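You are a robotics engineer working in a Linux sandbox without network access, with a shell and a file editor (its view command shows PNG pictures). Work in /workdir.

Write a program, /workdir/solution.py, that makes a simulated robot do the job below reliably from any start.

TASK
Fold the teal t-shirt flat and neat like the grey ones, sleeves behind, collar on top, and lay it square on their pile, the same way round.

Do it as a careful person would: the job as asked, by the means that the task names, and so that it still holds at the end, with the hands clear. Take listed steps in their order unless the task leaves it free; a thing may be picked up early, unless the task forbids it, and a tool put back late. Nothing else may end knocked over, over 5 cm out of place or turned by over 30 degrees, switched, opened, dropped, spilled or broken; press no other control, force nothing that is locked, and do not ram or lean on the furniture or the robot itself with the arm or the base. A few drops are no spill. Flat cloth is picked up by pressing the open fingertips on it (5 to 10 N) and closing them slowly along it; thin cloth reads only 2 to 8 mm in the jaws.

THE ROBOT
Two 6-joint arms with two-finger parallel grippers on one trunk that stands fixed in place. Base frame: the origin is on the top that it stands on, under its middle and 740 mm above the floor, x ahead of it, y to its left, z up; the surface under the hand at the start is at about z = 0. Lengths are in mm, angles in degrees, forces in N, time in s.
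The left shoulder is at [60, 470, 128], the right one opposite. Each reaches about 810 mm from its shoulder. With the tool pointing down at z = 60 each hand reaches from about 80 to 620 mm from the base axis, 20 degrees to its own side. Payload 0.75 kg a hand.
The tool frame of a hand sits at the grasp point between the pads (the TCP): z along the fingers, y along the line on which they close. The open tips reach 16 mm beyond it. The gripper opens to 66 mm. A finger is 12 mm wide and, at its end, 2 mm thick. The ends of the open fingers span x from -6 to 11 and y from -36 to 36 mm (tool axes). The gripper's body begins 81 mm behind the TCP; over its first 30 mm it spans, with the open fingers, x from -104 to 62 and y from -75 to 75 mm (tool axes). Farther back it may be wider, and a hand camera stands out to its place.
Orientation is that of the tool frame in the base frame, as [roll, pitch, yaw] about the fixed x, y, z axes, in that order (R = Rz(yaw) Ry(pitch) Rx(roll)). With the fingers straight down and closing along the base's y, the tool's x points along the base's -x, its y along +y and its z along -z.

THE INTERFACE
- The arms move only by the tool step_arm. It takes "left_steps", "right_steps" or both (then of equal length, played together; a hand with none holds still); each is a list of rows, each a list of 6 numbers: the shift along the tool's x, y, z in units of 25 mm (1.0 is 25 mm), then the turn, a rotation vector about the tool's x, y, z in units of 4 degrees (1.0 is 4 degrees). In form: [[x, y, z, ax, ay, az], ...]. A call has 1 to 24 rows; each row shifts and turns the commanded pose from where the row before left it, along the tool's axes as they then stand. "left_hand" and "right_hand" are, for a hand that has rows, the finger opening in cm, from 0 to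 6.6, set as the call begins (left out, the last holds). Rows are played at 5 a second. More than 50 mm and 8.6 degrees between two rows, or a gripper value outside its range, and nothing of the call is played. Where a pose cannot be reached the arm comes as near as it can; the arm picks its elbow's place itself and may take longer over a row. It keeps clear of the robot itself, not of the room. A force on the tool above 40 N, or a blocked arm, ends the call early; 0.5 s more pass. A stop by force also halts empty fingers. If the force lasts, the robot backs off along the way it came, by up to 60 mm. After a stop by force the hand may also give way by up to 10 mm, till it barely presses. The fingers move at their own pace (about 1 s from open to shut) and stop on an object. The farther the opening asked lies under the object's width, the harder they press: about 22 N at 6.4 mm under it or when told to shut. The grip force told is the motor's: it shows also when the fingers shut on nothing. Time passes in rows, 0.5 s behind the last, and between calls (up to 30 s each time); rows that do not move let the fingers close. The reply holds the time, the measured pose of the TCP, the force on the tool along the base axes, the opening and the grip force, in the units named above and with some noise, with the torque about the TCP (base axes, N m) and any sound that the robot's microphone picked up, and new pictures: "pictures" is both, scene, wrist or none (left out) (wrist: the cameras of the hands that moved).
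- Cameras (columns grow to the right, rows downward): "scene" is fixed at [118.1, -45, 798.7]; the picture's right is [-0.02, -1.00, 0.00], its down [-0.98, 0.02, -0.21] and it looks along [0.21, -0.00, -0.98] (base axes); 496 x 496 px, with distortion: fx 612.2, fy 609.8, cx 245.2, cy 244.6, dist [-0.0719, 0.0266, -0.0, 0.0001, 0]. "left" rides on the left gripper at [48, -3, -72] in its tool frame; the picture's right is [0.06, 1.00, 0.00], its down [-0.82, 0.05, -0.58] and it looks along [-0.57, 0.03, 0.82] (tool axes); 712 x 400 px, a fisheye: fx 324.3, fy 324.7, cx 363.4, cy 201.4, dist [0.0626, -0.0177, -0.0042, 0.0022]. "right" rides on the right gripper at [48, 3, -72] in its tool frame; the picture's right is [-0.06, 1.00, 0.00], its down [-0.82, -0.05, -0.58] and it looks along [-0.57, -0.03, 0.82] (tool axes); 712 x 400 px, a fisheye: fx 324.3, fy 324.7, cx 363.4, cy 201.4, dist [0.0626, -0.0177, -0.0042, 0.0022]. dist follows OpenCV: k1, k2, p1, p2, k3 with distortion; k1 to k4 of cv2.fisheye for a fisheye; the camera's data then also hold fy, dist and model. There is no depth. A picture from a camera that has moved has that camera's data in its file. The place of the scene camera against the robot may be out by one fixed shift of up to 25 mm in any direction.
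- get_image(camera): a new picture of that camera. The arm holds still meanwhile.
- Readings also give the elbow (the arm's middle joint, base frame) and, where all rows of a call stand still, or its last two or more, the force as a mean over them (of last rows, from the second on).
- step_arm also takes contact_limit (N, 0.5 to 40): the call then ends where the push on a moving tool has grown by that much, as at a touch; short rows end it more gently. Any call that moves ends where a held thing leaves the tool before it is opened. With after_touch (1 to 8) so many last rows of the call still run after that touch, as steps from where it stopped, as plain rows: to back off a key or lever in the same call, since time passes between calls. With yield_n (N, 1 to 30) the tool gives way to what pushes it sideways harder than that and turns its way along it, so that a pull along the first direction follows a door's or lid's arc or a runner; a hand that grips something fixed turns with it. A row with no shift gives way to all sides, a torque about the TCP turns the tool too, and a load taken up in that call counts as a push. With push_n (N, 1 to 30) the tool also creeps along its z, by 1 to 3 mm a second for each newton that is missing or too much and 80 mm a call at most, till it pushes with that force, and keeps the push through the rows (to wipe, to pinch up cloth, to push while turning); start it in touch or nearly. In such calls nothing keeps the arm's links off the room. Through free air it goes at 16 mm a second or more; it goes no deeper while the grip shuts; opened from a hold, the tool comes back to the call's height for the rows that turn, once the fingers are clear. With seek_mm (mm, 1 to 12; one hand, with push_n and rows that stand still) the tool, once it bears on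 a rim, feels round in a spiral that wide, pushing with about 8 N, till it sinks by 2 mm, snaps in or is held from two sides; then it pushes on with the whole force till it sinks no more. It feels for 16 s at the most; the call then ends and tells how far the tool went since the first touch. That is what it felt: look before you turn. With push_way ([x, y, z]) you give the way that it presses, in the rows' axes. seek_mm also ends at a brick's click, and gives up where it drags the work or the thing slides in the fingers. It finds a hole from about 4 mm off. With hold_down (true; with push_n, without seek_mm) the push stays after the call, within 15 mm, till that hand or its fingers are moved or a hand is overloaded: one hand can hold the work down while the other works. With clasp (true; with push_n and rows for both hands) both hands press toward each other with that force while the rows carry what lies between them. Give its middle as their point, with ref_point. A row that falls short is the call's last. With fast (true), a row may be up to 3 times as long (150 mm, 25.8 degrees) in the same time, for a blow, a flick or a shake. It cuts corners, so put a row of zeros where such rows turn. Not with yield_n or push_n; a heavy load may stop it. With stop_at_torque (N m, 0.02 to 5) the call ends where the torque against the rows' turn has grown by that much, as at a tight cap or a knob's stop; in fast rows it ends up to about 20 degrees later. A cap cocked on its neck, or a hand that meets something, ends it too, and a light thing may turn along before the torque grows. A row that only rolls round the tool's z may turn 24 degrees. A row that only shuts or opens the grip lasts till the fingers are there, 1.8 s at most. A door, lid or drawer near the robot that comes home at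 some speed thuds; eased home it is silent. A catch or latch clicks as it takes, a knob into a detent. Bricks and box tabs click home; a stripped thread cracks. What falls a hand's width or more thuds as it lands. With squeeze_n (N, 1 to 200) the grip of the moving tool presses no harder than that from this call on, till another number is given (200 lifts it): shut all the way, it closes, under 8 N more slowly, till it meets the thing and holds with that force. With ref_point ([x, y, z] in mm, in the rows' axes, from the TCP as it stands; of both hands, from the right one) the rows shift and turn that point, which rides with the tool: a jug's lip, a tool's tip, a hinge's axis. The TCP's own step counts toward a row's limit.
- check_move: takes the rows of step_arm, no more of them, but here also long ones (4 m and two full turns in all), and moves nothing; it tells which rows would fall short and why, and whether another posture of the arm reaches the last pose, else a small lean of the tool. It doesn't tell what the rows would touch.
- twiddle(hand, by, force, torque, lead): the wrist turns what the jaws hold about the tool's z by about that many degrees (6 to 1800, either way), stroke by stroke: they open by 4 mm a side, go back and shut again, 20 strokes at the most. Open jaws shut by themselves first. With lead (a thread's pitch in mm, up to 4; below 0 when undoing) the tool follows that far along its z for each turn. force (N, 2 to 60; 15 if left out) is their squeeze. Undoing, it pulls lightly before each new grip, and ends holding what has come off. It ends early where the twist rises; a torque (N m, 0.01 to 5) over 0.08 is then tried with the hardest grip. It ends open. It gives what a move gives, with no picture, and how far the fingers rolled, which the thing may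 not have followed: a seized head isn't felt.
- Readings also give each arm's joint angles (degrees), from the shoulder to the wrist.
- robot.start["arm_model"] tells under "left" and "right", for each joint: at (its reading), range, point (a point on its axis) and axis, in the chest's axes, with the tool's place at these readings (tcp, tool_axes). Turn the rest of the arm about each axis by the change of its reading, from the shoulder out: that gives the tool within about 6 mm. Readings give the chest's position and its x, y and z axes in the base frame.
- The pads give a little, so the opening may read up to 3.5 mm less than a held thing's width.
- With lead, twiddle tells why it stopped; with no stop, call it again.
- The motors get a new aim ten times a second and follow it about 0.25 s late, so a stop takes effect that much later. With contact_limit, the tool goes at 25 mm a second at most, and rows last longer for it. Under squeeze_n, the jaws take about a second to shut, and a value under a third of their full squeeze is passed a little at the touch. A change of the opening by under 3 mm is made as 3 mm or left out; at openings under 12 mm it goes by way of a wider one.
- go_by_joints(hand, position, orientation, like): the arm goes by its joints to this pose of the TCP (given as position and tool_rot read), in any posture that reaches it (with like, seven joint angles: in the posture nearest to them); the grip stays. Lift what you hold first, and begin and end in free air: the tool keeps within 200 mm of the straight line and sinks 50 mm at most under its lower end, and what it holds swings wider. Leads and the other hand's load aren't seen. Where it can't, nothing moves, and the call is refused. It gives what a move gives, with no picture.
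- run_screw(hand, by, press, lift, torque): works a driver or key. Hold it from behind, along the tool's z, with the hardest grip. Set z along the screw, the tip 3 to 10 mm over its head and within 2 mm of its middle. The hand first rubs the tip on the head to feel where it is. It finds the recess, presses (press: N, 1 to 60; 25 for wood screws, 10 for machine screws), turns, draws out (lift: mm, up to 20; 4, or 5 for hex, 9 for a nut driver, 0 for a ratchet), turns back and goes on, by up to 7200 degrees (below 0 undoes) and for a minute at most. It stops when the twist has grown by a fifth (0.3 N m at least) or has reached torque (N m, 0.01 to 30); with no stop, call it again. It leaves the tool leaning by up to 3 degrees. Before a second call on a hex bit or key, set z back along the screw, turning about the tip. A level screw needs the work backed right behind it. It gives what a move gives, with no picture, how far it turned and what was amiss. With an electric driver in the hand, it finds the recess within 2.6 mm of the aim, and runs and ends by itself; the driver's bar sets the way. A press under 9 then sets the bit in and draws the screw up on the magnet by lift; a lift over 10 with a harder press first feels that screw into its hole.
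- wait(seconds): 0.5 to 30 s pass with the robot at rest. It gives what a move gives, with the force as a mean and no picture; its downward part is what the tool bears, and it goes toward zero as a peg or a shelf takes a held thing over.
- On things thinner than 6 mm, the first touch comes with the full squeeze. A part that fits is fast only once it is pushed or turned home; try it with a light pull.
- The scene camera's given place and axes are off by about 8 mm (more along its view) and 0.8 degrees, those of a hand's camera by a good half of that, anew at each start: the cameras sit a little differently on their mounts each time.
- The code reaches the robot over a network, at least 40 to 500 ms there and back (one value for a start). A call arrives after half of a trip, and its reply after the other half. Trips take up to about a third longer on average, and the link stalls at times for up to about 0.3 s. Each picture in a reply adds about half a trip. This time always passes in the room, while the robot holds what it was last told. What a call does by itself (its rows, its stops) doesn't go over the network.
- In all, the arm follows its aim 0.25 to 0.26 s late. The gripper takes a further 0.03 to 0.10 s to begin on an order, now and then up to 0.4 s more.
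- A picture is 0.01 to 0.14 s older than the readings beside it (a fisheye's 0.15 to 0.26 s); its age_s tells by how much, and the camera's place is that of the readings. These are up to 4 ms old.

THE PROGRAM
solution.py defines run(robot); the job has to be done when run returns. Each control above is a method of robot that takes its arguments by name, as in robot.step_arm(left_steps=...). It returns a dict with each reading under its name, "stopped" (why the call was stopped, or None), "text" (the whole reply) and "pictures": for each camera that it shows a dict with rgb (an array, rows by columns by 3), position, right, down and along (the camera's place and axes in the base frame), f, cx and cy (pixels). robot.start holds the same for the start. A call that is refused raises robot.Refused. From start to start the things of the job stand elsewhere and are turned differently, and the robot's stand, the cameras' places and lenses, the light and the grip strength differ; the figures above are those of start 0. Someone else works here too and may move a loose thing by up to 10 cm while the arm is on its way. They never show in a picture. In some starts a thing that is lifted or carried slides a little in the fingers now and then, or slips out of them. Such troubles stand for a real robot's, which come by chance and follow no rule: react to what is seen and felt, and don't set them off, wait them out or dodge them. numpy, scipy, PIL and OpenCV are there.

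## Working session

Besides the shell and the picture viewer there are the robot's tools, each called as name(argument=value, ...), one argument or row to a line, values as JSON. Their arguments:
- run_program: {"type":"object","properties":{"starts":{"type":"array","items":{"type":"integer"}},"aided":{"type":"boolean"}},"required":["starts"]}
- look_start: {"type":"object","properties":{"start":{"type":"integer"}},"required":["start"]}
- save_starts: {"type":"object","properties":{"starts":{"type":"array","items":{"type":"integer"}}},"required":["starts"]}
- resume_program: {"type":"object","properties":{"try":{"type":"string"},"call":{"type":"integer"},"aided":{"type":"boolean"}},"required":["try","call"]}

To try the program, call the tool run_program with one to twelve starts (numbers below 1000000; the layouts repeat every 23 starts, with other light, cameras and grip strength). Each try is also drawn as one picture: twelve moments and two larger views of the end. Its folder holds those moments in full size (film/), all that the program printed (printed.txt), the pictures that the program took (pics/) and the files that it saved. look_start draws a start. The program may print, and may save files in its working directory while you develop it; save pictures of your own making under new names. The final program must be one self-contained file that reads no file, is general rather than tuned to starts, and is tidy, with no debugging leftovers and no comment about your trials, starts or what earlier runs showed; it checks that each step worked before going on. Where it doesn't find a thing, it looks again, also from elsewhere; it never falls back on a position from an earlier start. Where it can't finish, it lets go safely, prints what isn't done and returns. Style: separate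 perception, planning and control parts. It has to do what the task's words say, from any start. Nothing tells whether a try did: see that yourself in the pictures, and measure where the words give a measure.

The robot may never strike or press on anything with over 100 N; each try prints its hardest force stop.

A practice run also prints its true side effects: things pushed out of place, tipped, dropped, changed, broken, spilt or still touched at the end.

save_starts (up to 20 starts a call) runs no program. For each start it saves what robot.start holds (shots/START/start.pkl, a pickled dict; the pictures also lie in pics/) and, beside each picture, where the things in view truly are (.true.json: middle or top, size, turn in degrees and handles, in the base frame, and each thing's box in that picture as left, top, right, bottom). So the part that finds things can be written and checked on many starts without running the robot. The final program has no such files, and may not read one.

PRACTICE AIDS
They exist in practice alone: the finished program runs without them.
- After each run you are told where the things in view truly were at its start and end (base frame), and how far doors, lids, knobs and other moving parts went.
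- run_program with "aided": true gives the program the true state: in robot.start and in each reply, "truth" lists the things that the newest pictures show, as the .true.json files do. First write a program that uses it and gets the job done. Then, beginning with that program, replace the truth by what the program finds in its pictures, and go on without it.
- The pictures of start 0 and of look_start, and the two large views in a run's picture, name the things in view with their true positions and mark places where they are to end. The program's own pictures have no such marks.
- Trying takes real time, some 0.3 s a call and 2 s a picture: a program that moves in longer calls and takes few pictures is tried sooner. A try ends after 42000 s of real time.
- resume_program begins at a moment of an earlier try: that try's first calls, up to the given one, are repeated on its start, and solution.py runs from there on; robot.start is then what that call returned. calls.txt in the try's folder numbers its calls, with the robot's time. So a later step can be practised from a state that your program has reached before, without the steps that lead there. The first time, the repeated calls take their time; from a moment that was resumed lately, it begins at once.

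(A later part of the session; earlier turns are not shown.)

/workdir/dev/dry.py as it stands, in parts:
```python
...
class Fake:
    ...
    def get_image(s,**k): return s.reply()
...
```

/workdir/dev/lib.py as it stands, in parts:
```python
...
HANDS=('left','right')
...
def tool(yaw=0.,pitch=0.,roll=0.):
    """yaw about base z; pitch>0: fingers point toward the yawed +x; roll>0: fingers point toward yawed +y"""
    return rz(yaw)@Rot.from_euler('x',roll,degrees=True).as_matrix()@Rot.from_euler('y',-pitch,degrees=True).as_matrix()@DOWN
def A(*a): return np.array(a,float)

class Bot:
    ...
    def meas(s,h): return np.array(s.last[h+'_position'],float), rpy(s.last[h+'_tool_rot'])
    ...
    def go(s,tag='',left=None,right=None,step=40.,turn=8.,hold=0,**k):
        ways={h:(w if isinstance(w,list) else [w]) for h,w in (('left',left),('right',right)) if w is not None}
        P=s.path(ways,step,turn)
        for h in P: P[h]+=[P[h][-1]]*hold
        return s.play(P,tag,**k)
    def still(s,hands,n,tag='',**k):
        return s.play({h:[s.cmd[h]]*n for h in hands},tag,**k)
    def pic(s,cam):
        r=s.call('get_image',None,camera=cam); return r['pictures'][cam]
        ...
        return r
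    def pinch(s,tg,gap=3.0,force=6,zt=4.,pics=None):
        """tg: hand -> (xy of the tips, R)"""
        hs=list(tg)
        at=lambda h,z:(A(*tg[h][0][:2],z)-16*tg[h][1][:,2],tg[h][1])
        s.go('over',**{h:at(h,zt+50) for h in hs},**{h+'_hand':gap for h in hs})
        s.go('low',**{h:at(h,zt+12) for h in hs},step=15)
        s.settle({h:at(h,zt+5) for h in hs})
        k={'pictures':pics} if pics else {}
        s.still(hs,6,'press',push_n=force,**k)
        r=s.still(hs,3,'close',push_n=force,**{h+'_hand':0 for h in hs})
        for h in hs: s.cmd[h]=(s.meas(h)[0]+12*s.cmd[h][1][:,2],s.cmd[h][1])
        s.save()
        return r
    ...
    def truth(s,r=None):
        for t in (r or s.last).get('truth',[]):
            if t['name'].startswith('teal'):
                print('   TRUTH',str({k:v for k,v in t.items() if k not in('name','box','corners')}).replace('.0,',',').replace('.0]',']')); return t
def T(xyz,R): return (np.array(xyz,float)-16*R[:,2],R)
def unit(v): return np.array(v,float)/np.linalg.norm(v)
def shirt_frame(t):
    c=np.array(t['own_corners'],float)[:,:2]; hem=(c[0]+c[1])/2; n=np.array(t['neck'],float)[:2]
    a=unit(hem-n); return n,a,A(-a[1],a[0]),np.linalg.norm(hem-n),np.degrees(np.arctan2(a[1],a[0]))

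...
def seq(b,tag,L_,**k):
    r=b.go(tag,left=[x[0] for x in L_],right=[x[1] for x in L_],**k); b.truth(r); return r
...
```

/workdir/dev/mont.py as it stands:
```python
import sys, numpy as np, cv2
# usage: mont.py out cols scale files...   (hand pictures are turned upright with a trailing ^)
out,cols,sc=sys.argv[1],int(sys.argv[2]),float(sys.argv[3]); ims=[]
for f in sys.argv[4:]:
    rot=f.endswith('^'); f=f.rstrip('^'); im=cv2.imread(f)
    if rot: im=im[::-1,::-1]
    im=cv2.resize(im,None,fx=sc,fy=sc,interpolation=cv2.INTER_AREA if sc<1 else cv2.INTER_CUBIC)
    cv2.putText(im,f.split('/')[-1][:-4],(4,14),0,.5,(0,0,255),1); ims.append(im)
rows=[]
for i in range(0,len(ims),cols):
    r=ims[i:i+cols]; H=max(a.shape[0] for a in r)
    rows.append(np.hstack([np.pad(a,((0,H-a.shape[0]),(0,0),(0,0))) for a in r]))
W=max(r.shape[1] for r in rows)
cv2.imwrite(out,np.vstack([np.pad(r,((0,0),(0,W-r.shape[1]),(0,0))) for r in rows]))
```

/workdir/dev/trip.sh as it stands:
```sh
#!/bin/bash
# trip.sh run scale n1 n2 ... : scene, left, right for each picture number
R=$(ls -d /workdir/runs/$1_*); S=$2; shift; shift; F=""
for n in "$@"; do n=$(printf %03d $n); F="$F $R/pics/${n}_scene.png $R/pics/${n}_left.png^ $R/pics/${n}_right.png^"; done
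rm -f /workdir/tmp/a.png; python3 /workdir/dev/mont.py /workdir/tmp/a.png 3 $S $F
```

resume_program(
  try="009_start13",
  call=22,
  aided=true,
)

```text
start 13: the program ran to its end; ended at 90 s after 13 calls; force stops 0; side effects: none; picture: runs/010_start13/film.png
truly, at the start (base frame, mm): teal t-shirt middle [319.0, -33.0, 2.0], its own corners (two of the hem, then the upper outer ends) [[577.0, -217.0, 2.0], [580.0, 147.0, 3.0], [194.0, 242.0, 3.0], [190.0, -306.0, 3.0]], the middle of its top edge [95.0, -31.0, 2.0], 100% lying open; folded grey t-shirt middle [430.0, 408.0, 31.0], turned 91.0 degrees; folded grey t-shirt middle [422.0, 403.0, 10.0], turned 89.0 degrees
truly, at the end (base frame, mm): teal t-shirt middle [320.0, 40.0, 16.0], its own corners (two of the hem, then the upper outer ends) [[211.0, -57.0, 2.0], [228.0, 150.0, 7.0], [252.0, 35.0, 8.0], [263.0, 10.0, 5.0]], the middle of its top edge [193.0, 30.0, 3.0], 31% lying open; folded grey t-shirt middle [430.0, 408.0, 31.0], turned 91.0 degrees; folded grey t-shirt middle [422.0, 403.0, 10.0], turned 89.0 degrees
1. -6.] F=[ 2.  1. 11.] gap=36.4 gf=0.2
[6] close t=71.5 rt=42 stop=None
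    l tip=[168. -20.   5.] e=[ 2. -0. -4.] F=[ 1. -2.  7.] gap=4.8 gf=26.9
    r tip=[316. -21.   3.] e=[ 0. -1. -6.] F=[2. 0. 8.] gap=3.1 gf=26.3
[7] lift t=73.3 rt=68 stop=None
    l tip=[166. -17. 121.] e=[-0.  3. -9.] F=[ 0. -1. -2.] gap=4.5 gf=27.2
    r tip=[316. -18. 120.] e=[  0.   2. -10.] F=[-0. -0. -2.] gap=3.1 gf=27.2
   TRUTH {'centre': [229, -17, 42], 'top_z': 137, 'own_corners': [[277, 161, 2], [203, 156, 2], [289, -56, 1], [199, -75, 13]], 'lies_open': 0.39, 'neck': [238, -181, 2]}
[8] lift t=75.3 rt=94 stop=None
    l tip=[170. -16. 271.] e=[-6. -3. -4.] F=[ 1. -8.  3.] gap=4.5 gf=27.0
    r tip=[327. -23. 266.] e=[ 2.  5. -9.] F=[4. 5. 0.] gap=3.1 gf=26.6
   TRUTH {'centre': [236, -18, 160], 'top_z': 282, 'own_corners': [[332, 13, 25], [150, 4, 35], [240, -17, 89], [259, -17, 101]], 'lies_open': 0.14, 'neck': [238, -62, 46]}
[9] turn t=79.6 rt=151 stop=None
    l tip=[165. 102. 290.] e=[-5. -4.  5.] F=[ 2. -5.  2.] gap=4.2 gf=26.2
    r tip=[171. -40. 284.] e=[ 1.  5. -1.] F=[3. 6. 2.] gap=3.1 gf=26.9
   TRUTH {'centre': [167, 42, 175], 'top_z': 302, 'own_corners': [[194, -51, 36], [187, 129, 55], [174, 41, 102], [173, 26, 116]], 'lies_open': 0.14, 'neck': [129, 42, 57]}
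[10] lay1 t=82.5 rt=189 stop=None
    l tip=[290. 109. 145.] e=[-5.  4. 10.] F=[-2.  3. -0.] gap=3.9 gf=26.9
    r tip=[292. -48. 137.] e=[-3. -2.  2.] F=[-2. -4. -1.] gap=3.1 gf=27.0
   TRUTH {'centre': [269, 42, 50], 'top_z': 157, 'own_corners': [[200, -53, 2], [220, 150, 1], [242, 40, 6], [255, 12, 5]], 'lies_open': 0.22, 'neck': [164, 38, 2]}
[11] lay2 t=85.3 rt=233 stop=None
    l tip=[414. 104.  37.] e=[-6. -1. 13.] F=[-5.  3.  1.] gap=3.9 gf=26.8
    r tip=[419. -46.  28.] e=[-1. -0.  4.] F=[-4. -4.  0.] gap=2.8 gf=27.1
   TRUTH {'centre': [320, 39, 17], 'top_z': 49, 'own_corners': [[211, -57, 2], [229, 150, 8], [252, 35, 8], [263, 9, 6]], 'lies_open': 0.3, 'neck': [193, 31, 5]}
[12] open t=87.3 rt=264 stop=None
    l tip=[414. 104.  39.] e=[-6. -1. 15.] F=[0. 1. 1.] gap=24.9 gf=0.0
    r tip=[418. -45.  28.] e=[-2. -0.  4.] F=[-2. -1. -0.] gap=24.9 gf=0.0
[13] up t=90.2 rt=275 stop=None
    l tip=[396. 400. 229.] e=[-4. -0.  9.] F=[ 4. -2.  0.] gap=24.9 gf=0.0
    r tip=[ 405. -346.  224.] e=[5. 4. 4.] F=[4. 2. 2.] gap=24.9 gf=0.0
   TRUTH {'centre': [320, 40, 16], 'top_z': 47, 'own_corners': [[211, -57, 2], [228, 150, 7], [252, 35, 8], [263, 10, 5]], 'lies_open': 0.31, 'neck': [193, 30, 3]}
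```

```bash
cd /workdir; cat > dev/last.sh <<'E'
#!/bin/bash
# last.sh run count scale : montage of the last <count> triples
R=$(ls -d /workdir/runs/$1_*); N=$(ls $R/pics | grep scene.png | tail -$2 | cut -c1-3 | sed 's/^0*//'); echo $N; /workdir/dev/trip.sh $1 $3 $N
E
chmod +x dev/last.sh; dev/last.sh 010 5 .7; python3 dev/ortho.py 120 500 -150 230 12 .6 010:$(ls runs/010_start13/pics | grep scene.png | tail -1 | cut -c1-9)
```

```text
41 42 43 44 47
```

View /workdir/tmp/a.png

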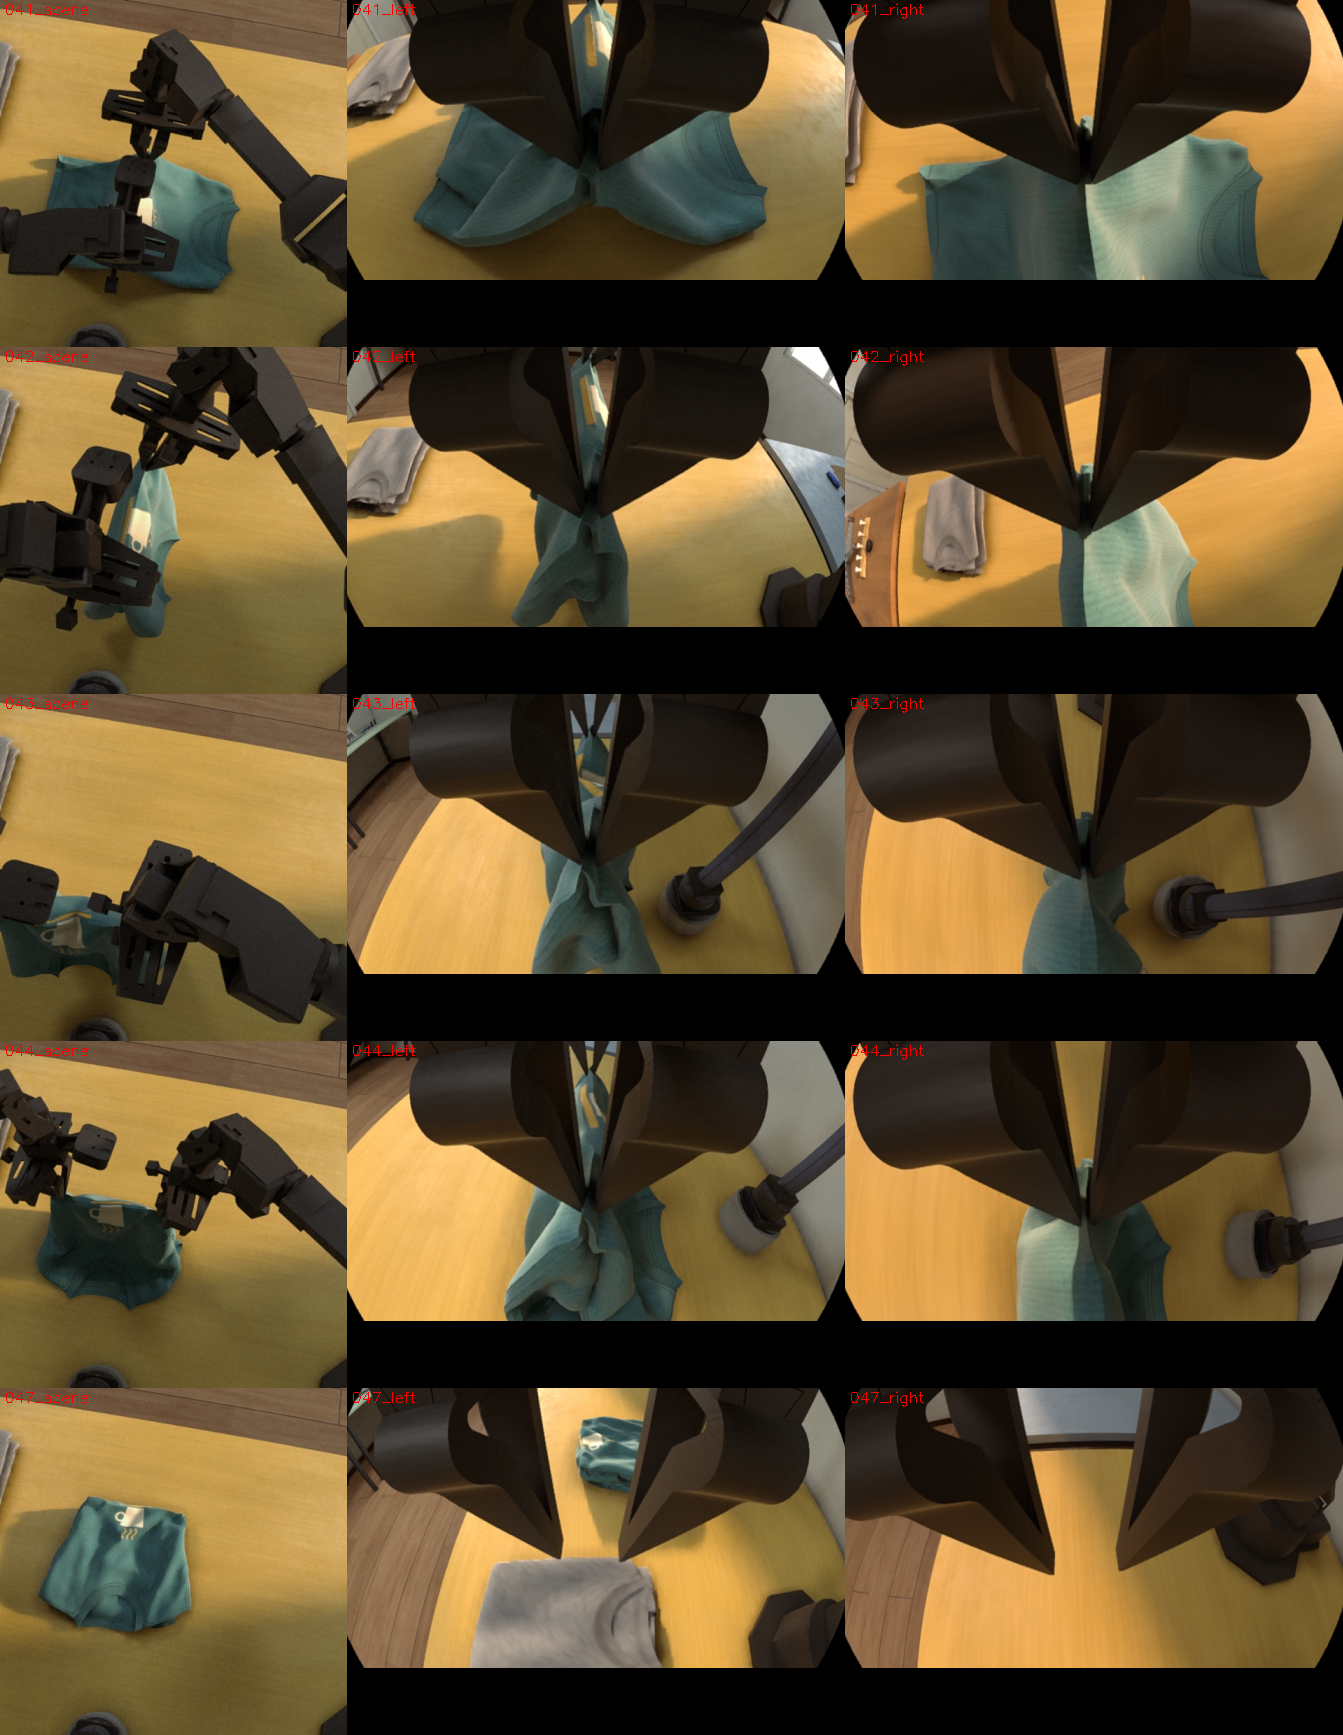

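View /workdir/tmp/o.png

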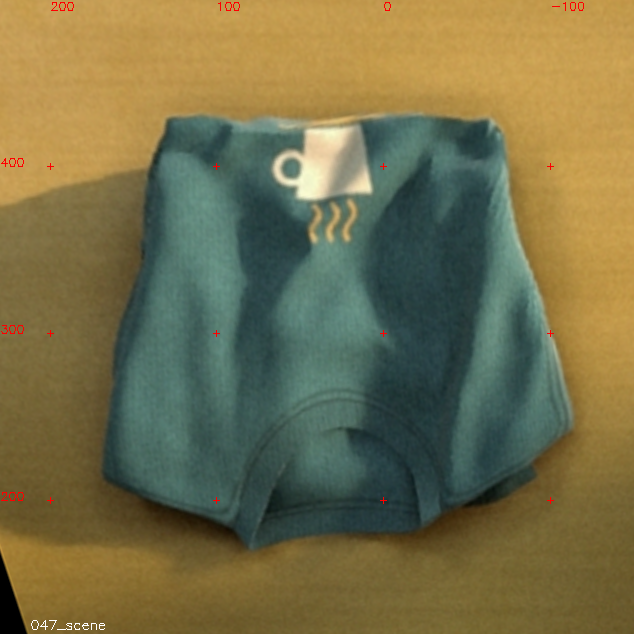

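```bash
cd /workdir; cat >> dev/lib.py <<'E'
def e2(a): return A(np.cos(np.radians(a)),np.sin(np.radians(a)))
def tow(g0,h0,g1,h1,L=200.,n=24,k=.35):
    a0=g0-L*e2(h0); a1=g1-L*e2(h1); d=np.linalg.norm(a1-a0)*k
    c=[a0,a0+d*e2(h0),a1-d*e2(h1),a1]; out=[]
    for t in np.linspace(0,1,400):
        p=(1-t)**3*c[0]+3*t*(1-t)**2*c[1]+3*t*t*(1-t)*c[2]+t**3*c[3]
        v=(1-t)**2*(c[1]-c[0])+2*t*(1-t)*(c[2]-c[1])+t*t*(c[3]-c[2])
        out.append([*(p+L*unit(v)),np.degrees(np.arctan2(v[1],v[0]))])
    out=np.array(out); s=np.r_[0,np.cumsum(np.linalg.norm(np.diff(out[:,:2],axis=0),axis=1))]
    return np.array([np.interp(np.linspace(0,s[-1],n+1),s,out[:,i]) for i in range(3)]).T
def look(h,target,dist,az,el):
    """pose whose hand camera looks at target from azimuth az (direction of view) and elevation el"""
    R=tool(az,90-el-35); return (np.array(target)-dist*(R@unit([-.57,0,.82]))-R@A(48,0,-72),R)
E
cat > dev/e6.py <<'E'
def run(robot):
    b=Bot(robot)
    g=A(418,112)
    b.pinch({'left':(g,tool(-90))},gap=4.0,zt=14)
    P=tow(g,39,A(540,488),39,k=.25); print(P.round())
    way=[T([p[0],p[1],min(75,30+15*i)],tool(-90+p[2]-39)) for i,p in enumerate(P)]
    def snap():
        b.pic('right'); b.truth(b.r.get_image(camera='scene'))
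    b.go('view',right=look('right',[400,330,30],420,75,35))
    for i in range(0,24,6):
        b.go('tow',left=way[i+1:i+7],step=15,pictures='both'); b.pic('right'); b.truth()
    b.go('down',left=T([543,490,58],tool(-90)),step=10)
    b.still(['left'],2,'open',left_hand=2.5)
    b.go('up',left=[T([555,495,100],tool(-90)),look('left',[430,408,50],330,0,85)],pictures='both'); b.pic('right'); b.truth()
E
cat dev/lib.py dev/e6.py > solution.py; python3 dev/dry.py 010 0 | tail -42
```

```text
DRY n=3  l [ 45  34  71   0  71 -45]..[ 45  35  73   0  75 -45] tilt 0 clear 123
DRY n=1  l [ 45  36  74   0  70 -45]..[ 45  36  74   0  70 -45] tilt 0 clear 116
DRY n=6  l [ 45  36  74   0  70 -45]..[ 45  36  74   0  70 -45] tilt 0 clear 116
DRY n=3  l [ 45  36  74   0  70 -45]..[ 45  36  74   0  70 -45] tilt 0 clear 116
[[418. 112.  39.]
 [409. 133.  45.]
 [399. 154.  51.]
 [389. 174.  57.]
 [379. 194.  63.]
 [369. 215.  68.]
 [361. 236.  72.]
 [355. 258.  75.]
 [351. 281.  78.]
 [349. 304.  80.]
 [349. 327.  81.]
 [350. 349.  82.]
 [352. 372.  82.]
 [356. 395.  82.]
 [362. 417.  81.]
 [370. 438.  80.]
 [381. 458.  78.]
 [394. 477.  75.]
 [411. 492.  72.]
 [431. 503.  68.]
 [453. 509.  63.]
 [476. 510.  57.]
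 [498. 506.  51.]
 [520. 499.  45.]
 [540. 488.  39.]]
DRY n=22  r [ 23   0  45  -4  76 -14]..[ 62  34  88   5  90 105] tilt 26 clear 264
DRY n=13  l [ 38   8  75   0  68 -43]..[ 45  34 104   0  73 -19] tilt 0 clear 129
   TRUTH {'centre': [319, -33, 2], 'top_z': 8, 'own_corners': [[577, -217, 2], [580, 147, 3], [194, 242, 3], [190, -306, 3]], 'lies_open': 1, 'neck': [95, -31, 2]}
DRY n=12  l [ 19  -4 106   0  65 -29]..[ 37   7 120   0  67 -18] tilt 0 clear 184
   TRUTH {'centre': [319, -33, 2], 'top_z': 8, 'own_corners': [[577, -217, 2], [580, 147, 3], [194, 242, 3], [190, -306, 3]], 'lies_open': 1, 'neck': [95, -31, 2]}
DRY n=12  l [ -4  -5 110   0  65 -61]..[ 16   3 120   0  66 -31] tilt 0 clear 184
   TRUTH {'centre': [319, -33, 2], 'top_z': 8, 'own_corners': [[577, -217, 2], [580, 147, 3], [194, 242, 3], [190, -306, 3]], 'lies_open': 1, 'neck': [95, -31, 2]}
DRY n=12  l [ -6   5  76   0  67 -92]..[ -2  27 108   0  77 -64] tilt 0 clear 184
   TRUTH {'centre': [319, -33, 2], 'top_z': 8, 'own_corners': [[577, -217, 2], [580, 147, 3], [194, 242, 3], [190, -306, 3]], 'lies_open': 1, 'neck': [95, -31, 2]}
DRY n=2  l [ -2  27  77   0  75 -92]..[ -2  28  77   0  76 -92] tilt 0 clear 167
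DRY n=2  l [ -2  28  77   0  75 -92]..[ -2  28  77   0  75 -92] tilt 0 clear 167
DRY n=14  l [ -3   8  58  -5  79 -93]..[  8  29  73   5 119   9] tilt 13 clear 188
   TRUTH {'centre': [319, -33, 2], 'top_z': 8, 'own_corners': [[577, -217, 2], [580, 147, 3], [194, 242, 3], [190, -306, 3]], 'lies_open': 1, 'neck': [95, -31, 2]}
```

resume_program(
  try="010_start13",
  call=35,
  aided=true,
)

```text
start 13: the program ran to its end; ended at 126 s after 18 calls; force stops 0; side effects: none; picture: runs/011_start13/film.png
truly, at the start (base frame, mm): teal t-shirt middle [319.0, -33.0, 2.0], its own corners (two of the hem, then the upper outer ends) [[577.0, -217.0, 2.0], [580.0, 147.0, 3.0], [194.0, 242.0, 3.0], [190.0, -306.0, 3.0]], the middle of its top edge [95.0, -31.0, 2.0], 100% lying open; folded grey t-shirt middle [430.0, 408.0, 31.0], turned 91.0 degrees; folded grey t-shirt middle [422.0, 403.0, 10.0], turned 89.0 degrees
truly, at the end (base frame, mm): teal t-shirt middle [422.0, 435.0, 51.0], its own corners (two of the hem, then the upper outer ends) [[299.0, 342.0, 8.0], [362.0, 568.0, 20.0], [354.0, 456.0, 53.0], [343.0, 404.0, 48.0]], the middle of its top edge [312.0, 460.0, 30.0], 32% lying open; folded grey t-shirt middle [451.0, 411.0, 31.0], turned 76.0 degrees; folded grey t-shirt middle [426.0, 408.0, 10.0], turned 86.0 degrees
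7.  81.]
 [370. 438.  80.]
 [381. 458.  78.]
 [394. 477.  75.]
 [411. 492.  72.]
 [431. 503.  68.]
 [453. 509.  63.]
 [476. 510.  57.]
 [498. 506.  51.]
 [520. 499.  45.]
 [540. 488.  39.]]
[6] view t=103.1 rt=212 stop=None
    l tip=[418. 113.   7.] e=[ 0.  0. 12.] F=[-1. -0.  5.] gap=3.6 gf=26.9
    r tip=[326.  64. 202.] e=[-5. -6. -3.] F=[-2. -6. -2.] gap=24.9 gf=0.0
[7] tow t=106.5 rt=280 stop=None
    l tip=[358. 237.  74.] e=[-3.  1. -1.] F=[ 3. -3. -0.] gap=3.4 gf=27.1
    r tip=[326.  66. 203.] e=[-5. -5. -3.] F=[-0. -1.  1.] gap=24.9 gf=0.1
   TRUTH {'centre': [330, 133, 22], 'top_z': 94, 'own_corners': [[292, -11, 2], [209, 180, 1], [275, 92, 9], [299, 73, 5]], 'lies_open': 0.3, 'neck': [229, 59, 5]}
[9] tow t=109.6 rt=343 stop=None
    l tip=[349. 373.  78.] e=[-3.  1.  3.] F=[ 3. -2. -0.] gap=3.4 gf=27.3
    r tip=[326.  66. 203.] e=[-5. -5. -3.] F=[-1. -1.  0.] gap=24.9 gf=0.1
   TRUTH {'centre': [332, 259, 28], 'top_z': 99, 'own_corners': [[314, 109, 2], [204, 287, 1], [282, 213, 11], [308, 193, 5]], 'lies_open': 0.3, 'neck': [241, 177, 5]}
[11] tow t=112.7 rt=406 stop=None
    l tip=[405. 490.  81.] e=[-6. -2.  6.] F=[-3. -1. -0.] gap=3.4 gf=26.9
    r tip=[326.  66. 203.] e=[-5. -5. -3.] F=[ 1. -1.  1.] gap=24.9 gf=0.0
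   TRUTH {'centre': [348, 379, 46], 'top_z': 102, 'own_corners': [[292, 235, 2], [237, 440, 1], [285, 359, 26], [301, 312, 32]], 'lies_open': 0.31, 'neck': [243, 336, 3]}
[13] tow t=115.8 rt=477 stop=None
    l tip=[536. 489.  82.] e=[-4.  1.  7.] F=[-4.  0. -2.] gap=3.4 gf=27.0
    r tip=[326.  66. 203.] e=[-5. -5. -3.] F=[ 0. -0. -0.] gap=24.9 gf=0.0
   TRUTH {'centre': [419, 434, 55], 'top_z': 102, 'own_corners': [[299, 340, 6], [354, 565, 30], [352, 454, 54], [341, 402, 48]], 'lies_open': 0.31, 'neck': [311, 458, 30]}
[15] down t=116.9 rt=500 stop=None
    l tip=[540. 489.  70.] e=[-3. -1. 12.] F=[ 0. -1.  2.] gap=3.4 gf=27.1
    r tip=[326.  66. 203.] e=[-5. -5. -3.] F=[-0. -2.  1.] gap=24.9 gf=0.1
[16] open t=122.7 rt=588 stop=None
    l tip=[540. 489.  69.] e=[-3. -0. 10.] F=[1. 0. 1.] gap=25.2 gf=0.1
    r tip=[326.  66. 203.] e=[-5. -5. -3.] F=[ 0. -1.  0.] gap=24.9 gf=0.0
[17] up t=126.0 rt=613 stop=None
    l tip=[402. 409. 282.] e=[2. 1. 4.] F=[4. 0. 1.] gap=25.2 gf=0.1
    r tip=[326.  66. 203.] e=[-5. -5. -3.] F=[ 0. -0.  0.] gap=24.9 gf=0.1
   TRUTH {'centre': [422, 435, 51], 'top_z': 77, 'own_corners': [[299, 342, 8], [362, 568, 20], [354, 456, 53], [343, 404, 48]], 'lies_open': 0.32, 'neck': [312, 460, 30]}
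```

```bash
cd /workdir; P=runs/011_start13/pics; R=$(ls $P/*right.png | tail -n +2); L=$(ls $P/*left.png | tail -1); echo $R; python3 dev/mont.py tmp/a.png 2 .9 $(for f in $R; do echo $f^; done) $L^
```

```text
runs/011_start13/pics/061_right.png runs/011_start13/pics/063_right.png runs/011_start13/pics/065_right.png runs/011_start13/pics/067_right.png runs/011_start13/pics/072_right.png
```

View /workdir/tmp/a.png

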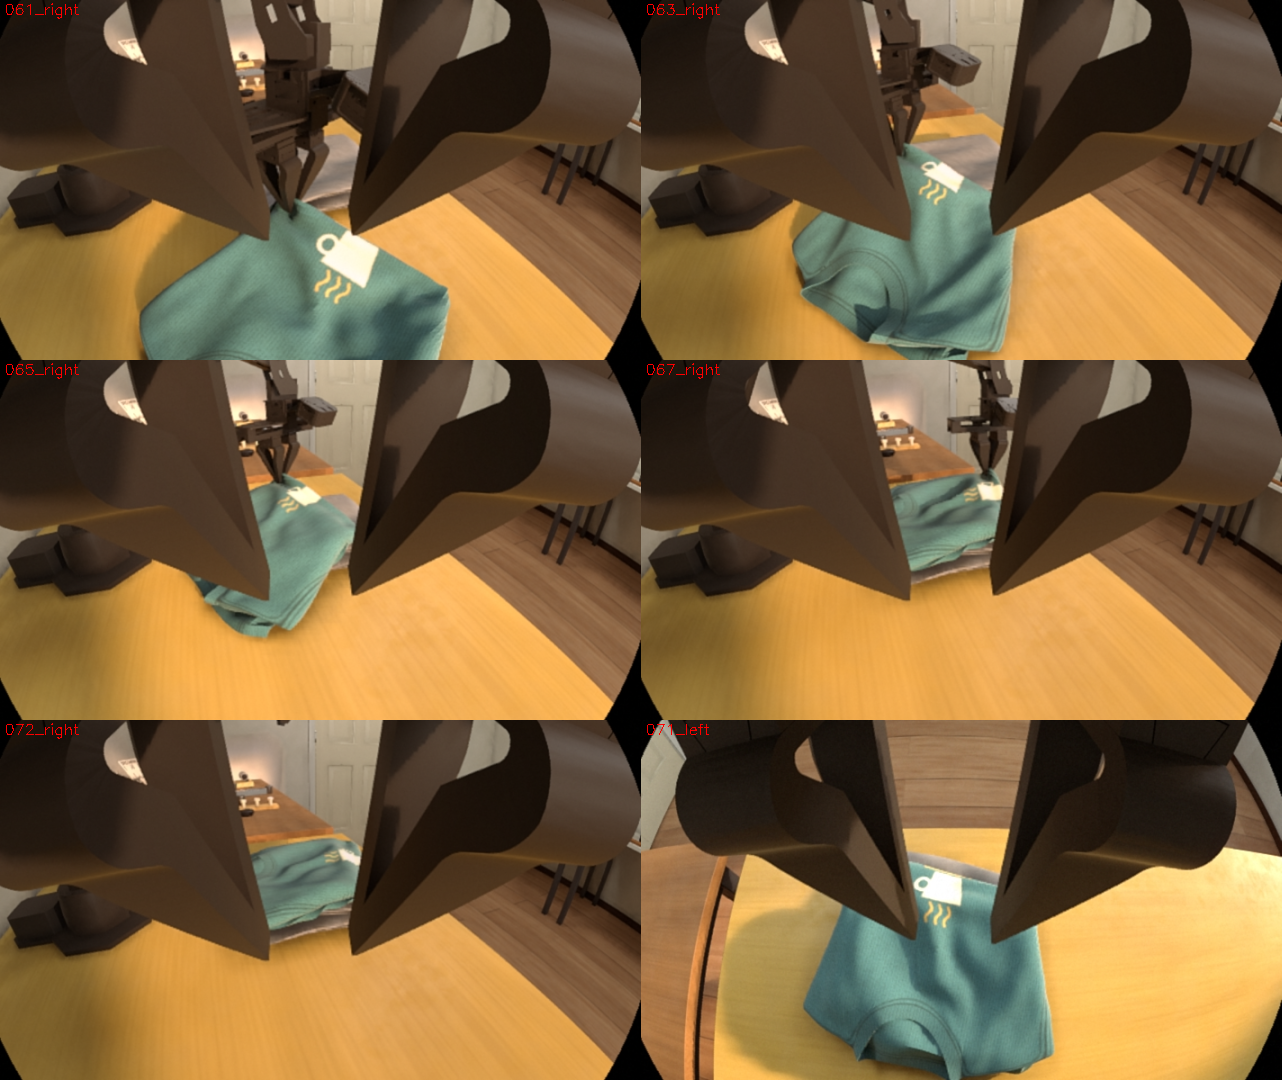

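```bash
cd /workdir; python3 - <<'E'
s=open('dev/lib.py').read()
s=s.replace("zt=4.,pics=None)","zt=4.,pics=None,slow=False)")
s=s.replace("r=s.still(hs,3,'close',push_n=force,**{h+'_hand':0 for h in hs})","r=s.still(hs,3,'close',**({'push_n':force} if slow else {}),**{h+'_hand':0 for h in hs})")
s=s.replace("s.meas(h)[0]+12*","s.meas(h)[0]+7*")
s=s.replace("s.still(hs,6,'press'","s.still(hs,4,'press'")
s+='''
def sym(c,ang,z,D,inward=0,lean=0):
    """hands either side of an axis ang, closing along it, cameras outside/inside mirrored; lean>0: fingers point along +ang"""
    n=e2(ang+90)
    return T([*(c+n*D/2),z],tool(ang-90,inward,lean)),T([*(c-n*D/2),z],tool(ang+90,inward,-lean))
'''
open('dev/lib.py','w').write(s)
E
cat > dev/e7.py <<'E'
def run(robot):
    b=Bot(robot)
    t=b.truth(robot.start); n,a,l,L,yaw=shirt_frame(t)
    D=320; c=n+a*(L-16)
    L_,R_=sym(c,yaw,0,D,25)
    seq(b,'pre',[sym(c-A(100,0),yaw,150,D+100,10)])
    b.pinch({'left':(c+l*D/2,L_[1]),'right':(c-l*D/2,R_[1])})
    seq(b,'lift',[sym(c-a*30,yaw,50,D,25),sym(A(400,-20),0,230,D,25),sym(A(250,0),0,420,D,30),sym(A(250,0),0,530,D,40,20)],step=45,pictures='both')
    seq(b,'out',[sym(A(570,0),0,530,D,40,50)],step=35,hold=3,pictures='both')
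    seq(b,'lay1',[sym(A(565,0),0,490,D,40,50),sym(A(350,0),0,275,D,25,40)],step=30,pictures='both')
    seq(b,'lay2',[sym(A(130,0),0,50,D,10,25),sym(A(110,0),0,15,D,10,25)],step=30)
    b.still(HANDS,2,'open',left_hand=2.5,right_hand=2.5)
    seq(b,'up',[sym(A(100,0),0,70,D+40,10,25),sym(A(280,0),0,220,800,0,0)],pictures='both')
E
cat dev/lib.py dev/e7.py > solution.py; python3 dev/dry.py | grep -v TRUTH
```

```text
DRY n=12  l [ 32  20  65   0  82 -59]..[52 25 71  9 92 44] tilt 10 clear 235 r [ 25   8  80   0  78 -66]..[40 17 85  9 86 32] tilt 10 clear 235
DRY n=4  l [ 27  30  46  12  74 -68]..[ 31  49  65  23  79 -61] tilt 25 clear 116 r [ 20  22  62  13  70 -77]..[ 24  41  77  25  75 -69] tilt 25 clear 116
DRY n=3  l [ 27  50  48  23  69 -71]..[ 27  51  50  24  72 -69] tilt 25 clear 78 r [ 20  41  63  25  65 -79]..[ 20  43  65  26  68 -77] tilt 25 clear 78
DRY n=1  l [ 27  51  51  24  68 -71]..[ 27  51  51  24  68 -71] tilt 25 clear 71 r [ 20  44  66  26  64 -80]..[ 20  44  66  26  64 -80] tilt 25 clear 71
DRY n=4  l [ 27  51  51  24  68 -71]..[ 27  51  51  24  68 -71] tilt 25 clear 71 r [ 20  44  66  26  64 -80]..[ 20  44  66  26  64 -80] tilt 25 clear 71
DRY n=3  l [ 27  51  51  24  68 -71]..[ 27  51  51  24  68 -71] tilt 25 clear 71 r [ 20  44  66  26  64 -80]..[ 20  44  66  26  64 -80] tilt 25 clear 71
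DRY n=18  l [ 27  -6  41  12  68 -71]..[ 51  46  75  24 104 -34] tilt 49 clear 94 r [ 21  -6  41  12  64 -79]..[ 51  39  82  26 104 -34] tilt 49 clear 94
DRY n=13  l [ 23  -5  41  14  44 -96]..[ 46  16  42  33  93 -45] tilt 83 clear 456 r [ 23  -5  41  14  44 -96]..[ 46  16  42  33  93 -45] tilt 83 clear 456
DRY n=14  l [ 23 -17  42 -17  46 -93]..[ 53  16 107  31  68 -40] tilt 46 clear 280 r [ 23 -17  42 -17  46 -93]..[ 53  16 107  31  68 -40] tilt 46 clear 280
DRY n=13  l [ 56 -19 111 -39  45 -33]..[ 98   0 135 -20  50  34] tilt 27 clear 66 r [ 56 -19 111 -39  44 -34]..[ 98   0 135 -20  50  34] tilt 27 clear 66
DRY n=2  l [ 98   0 135 -39  45  34]..[ 98   0 135 -39  45  34] tilt 27 clear 66 r [ 98   0 135 -39  44  34]..[ 98   0 135 -39  44  34] tilt 27 clear 66
DRY n=11  l [ 17 -34 111 -35  50 -73]..[101  -5 137   0  93  30] tilt 0 clear 94 r [ 17 -34 111 -35  50 -73]..[101  -5 137   0  93  30] tilt 0 clear 94
```

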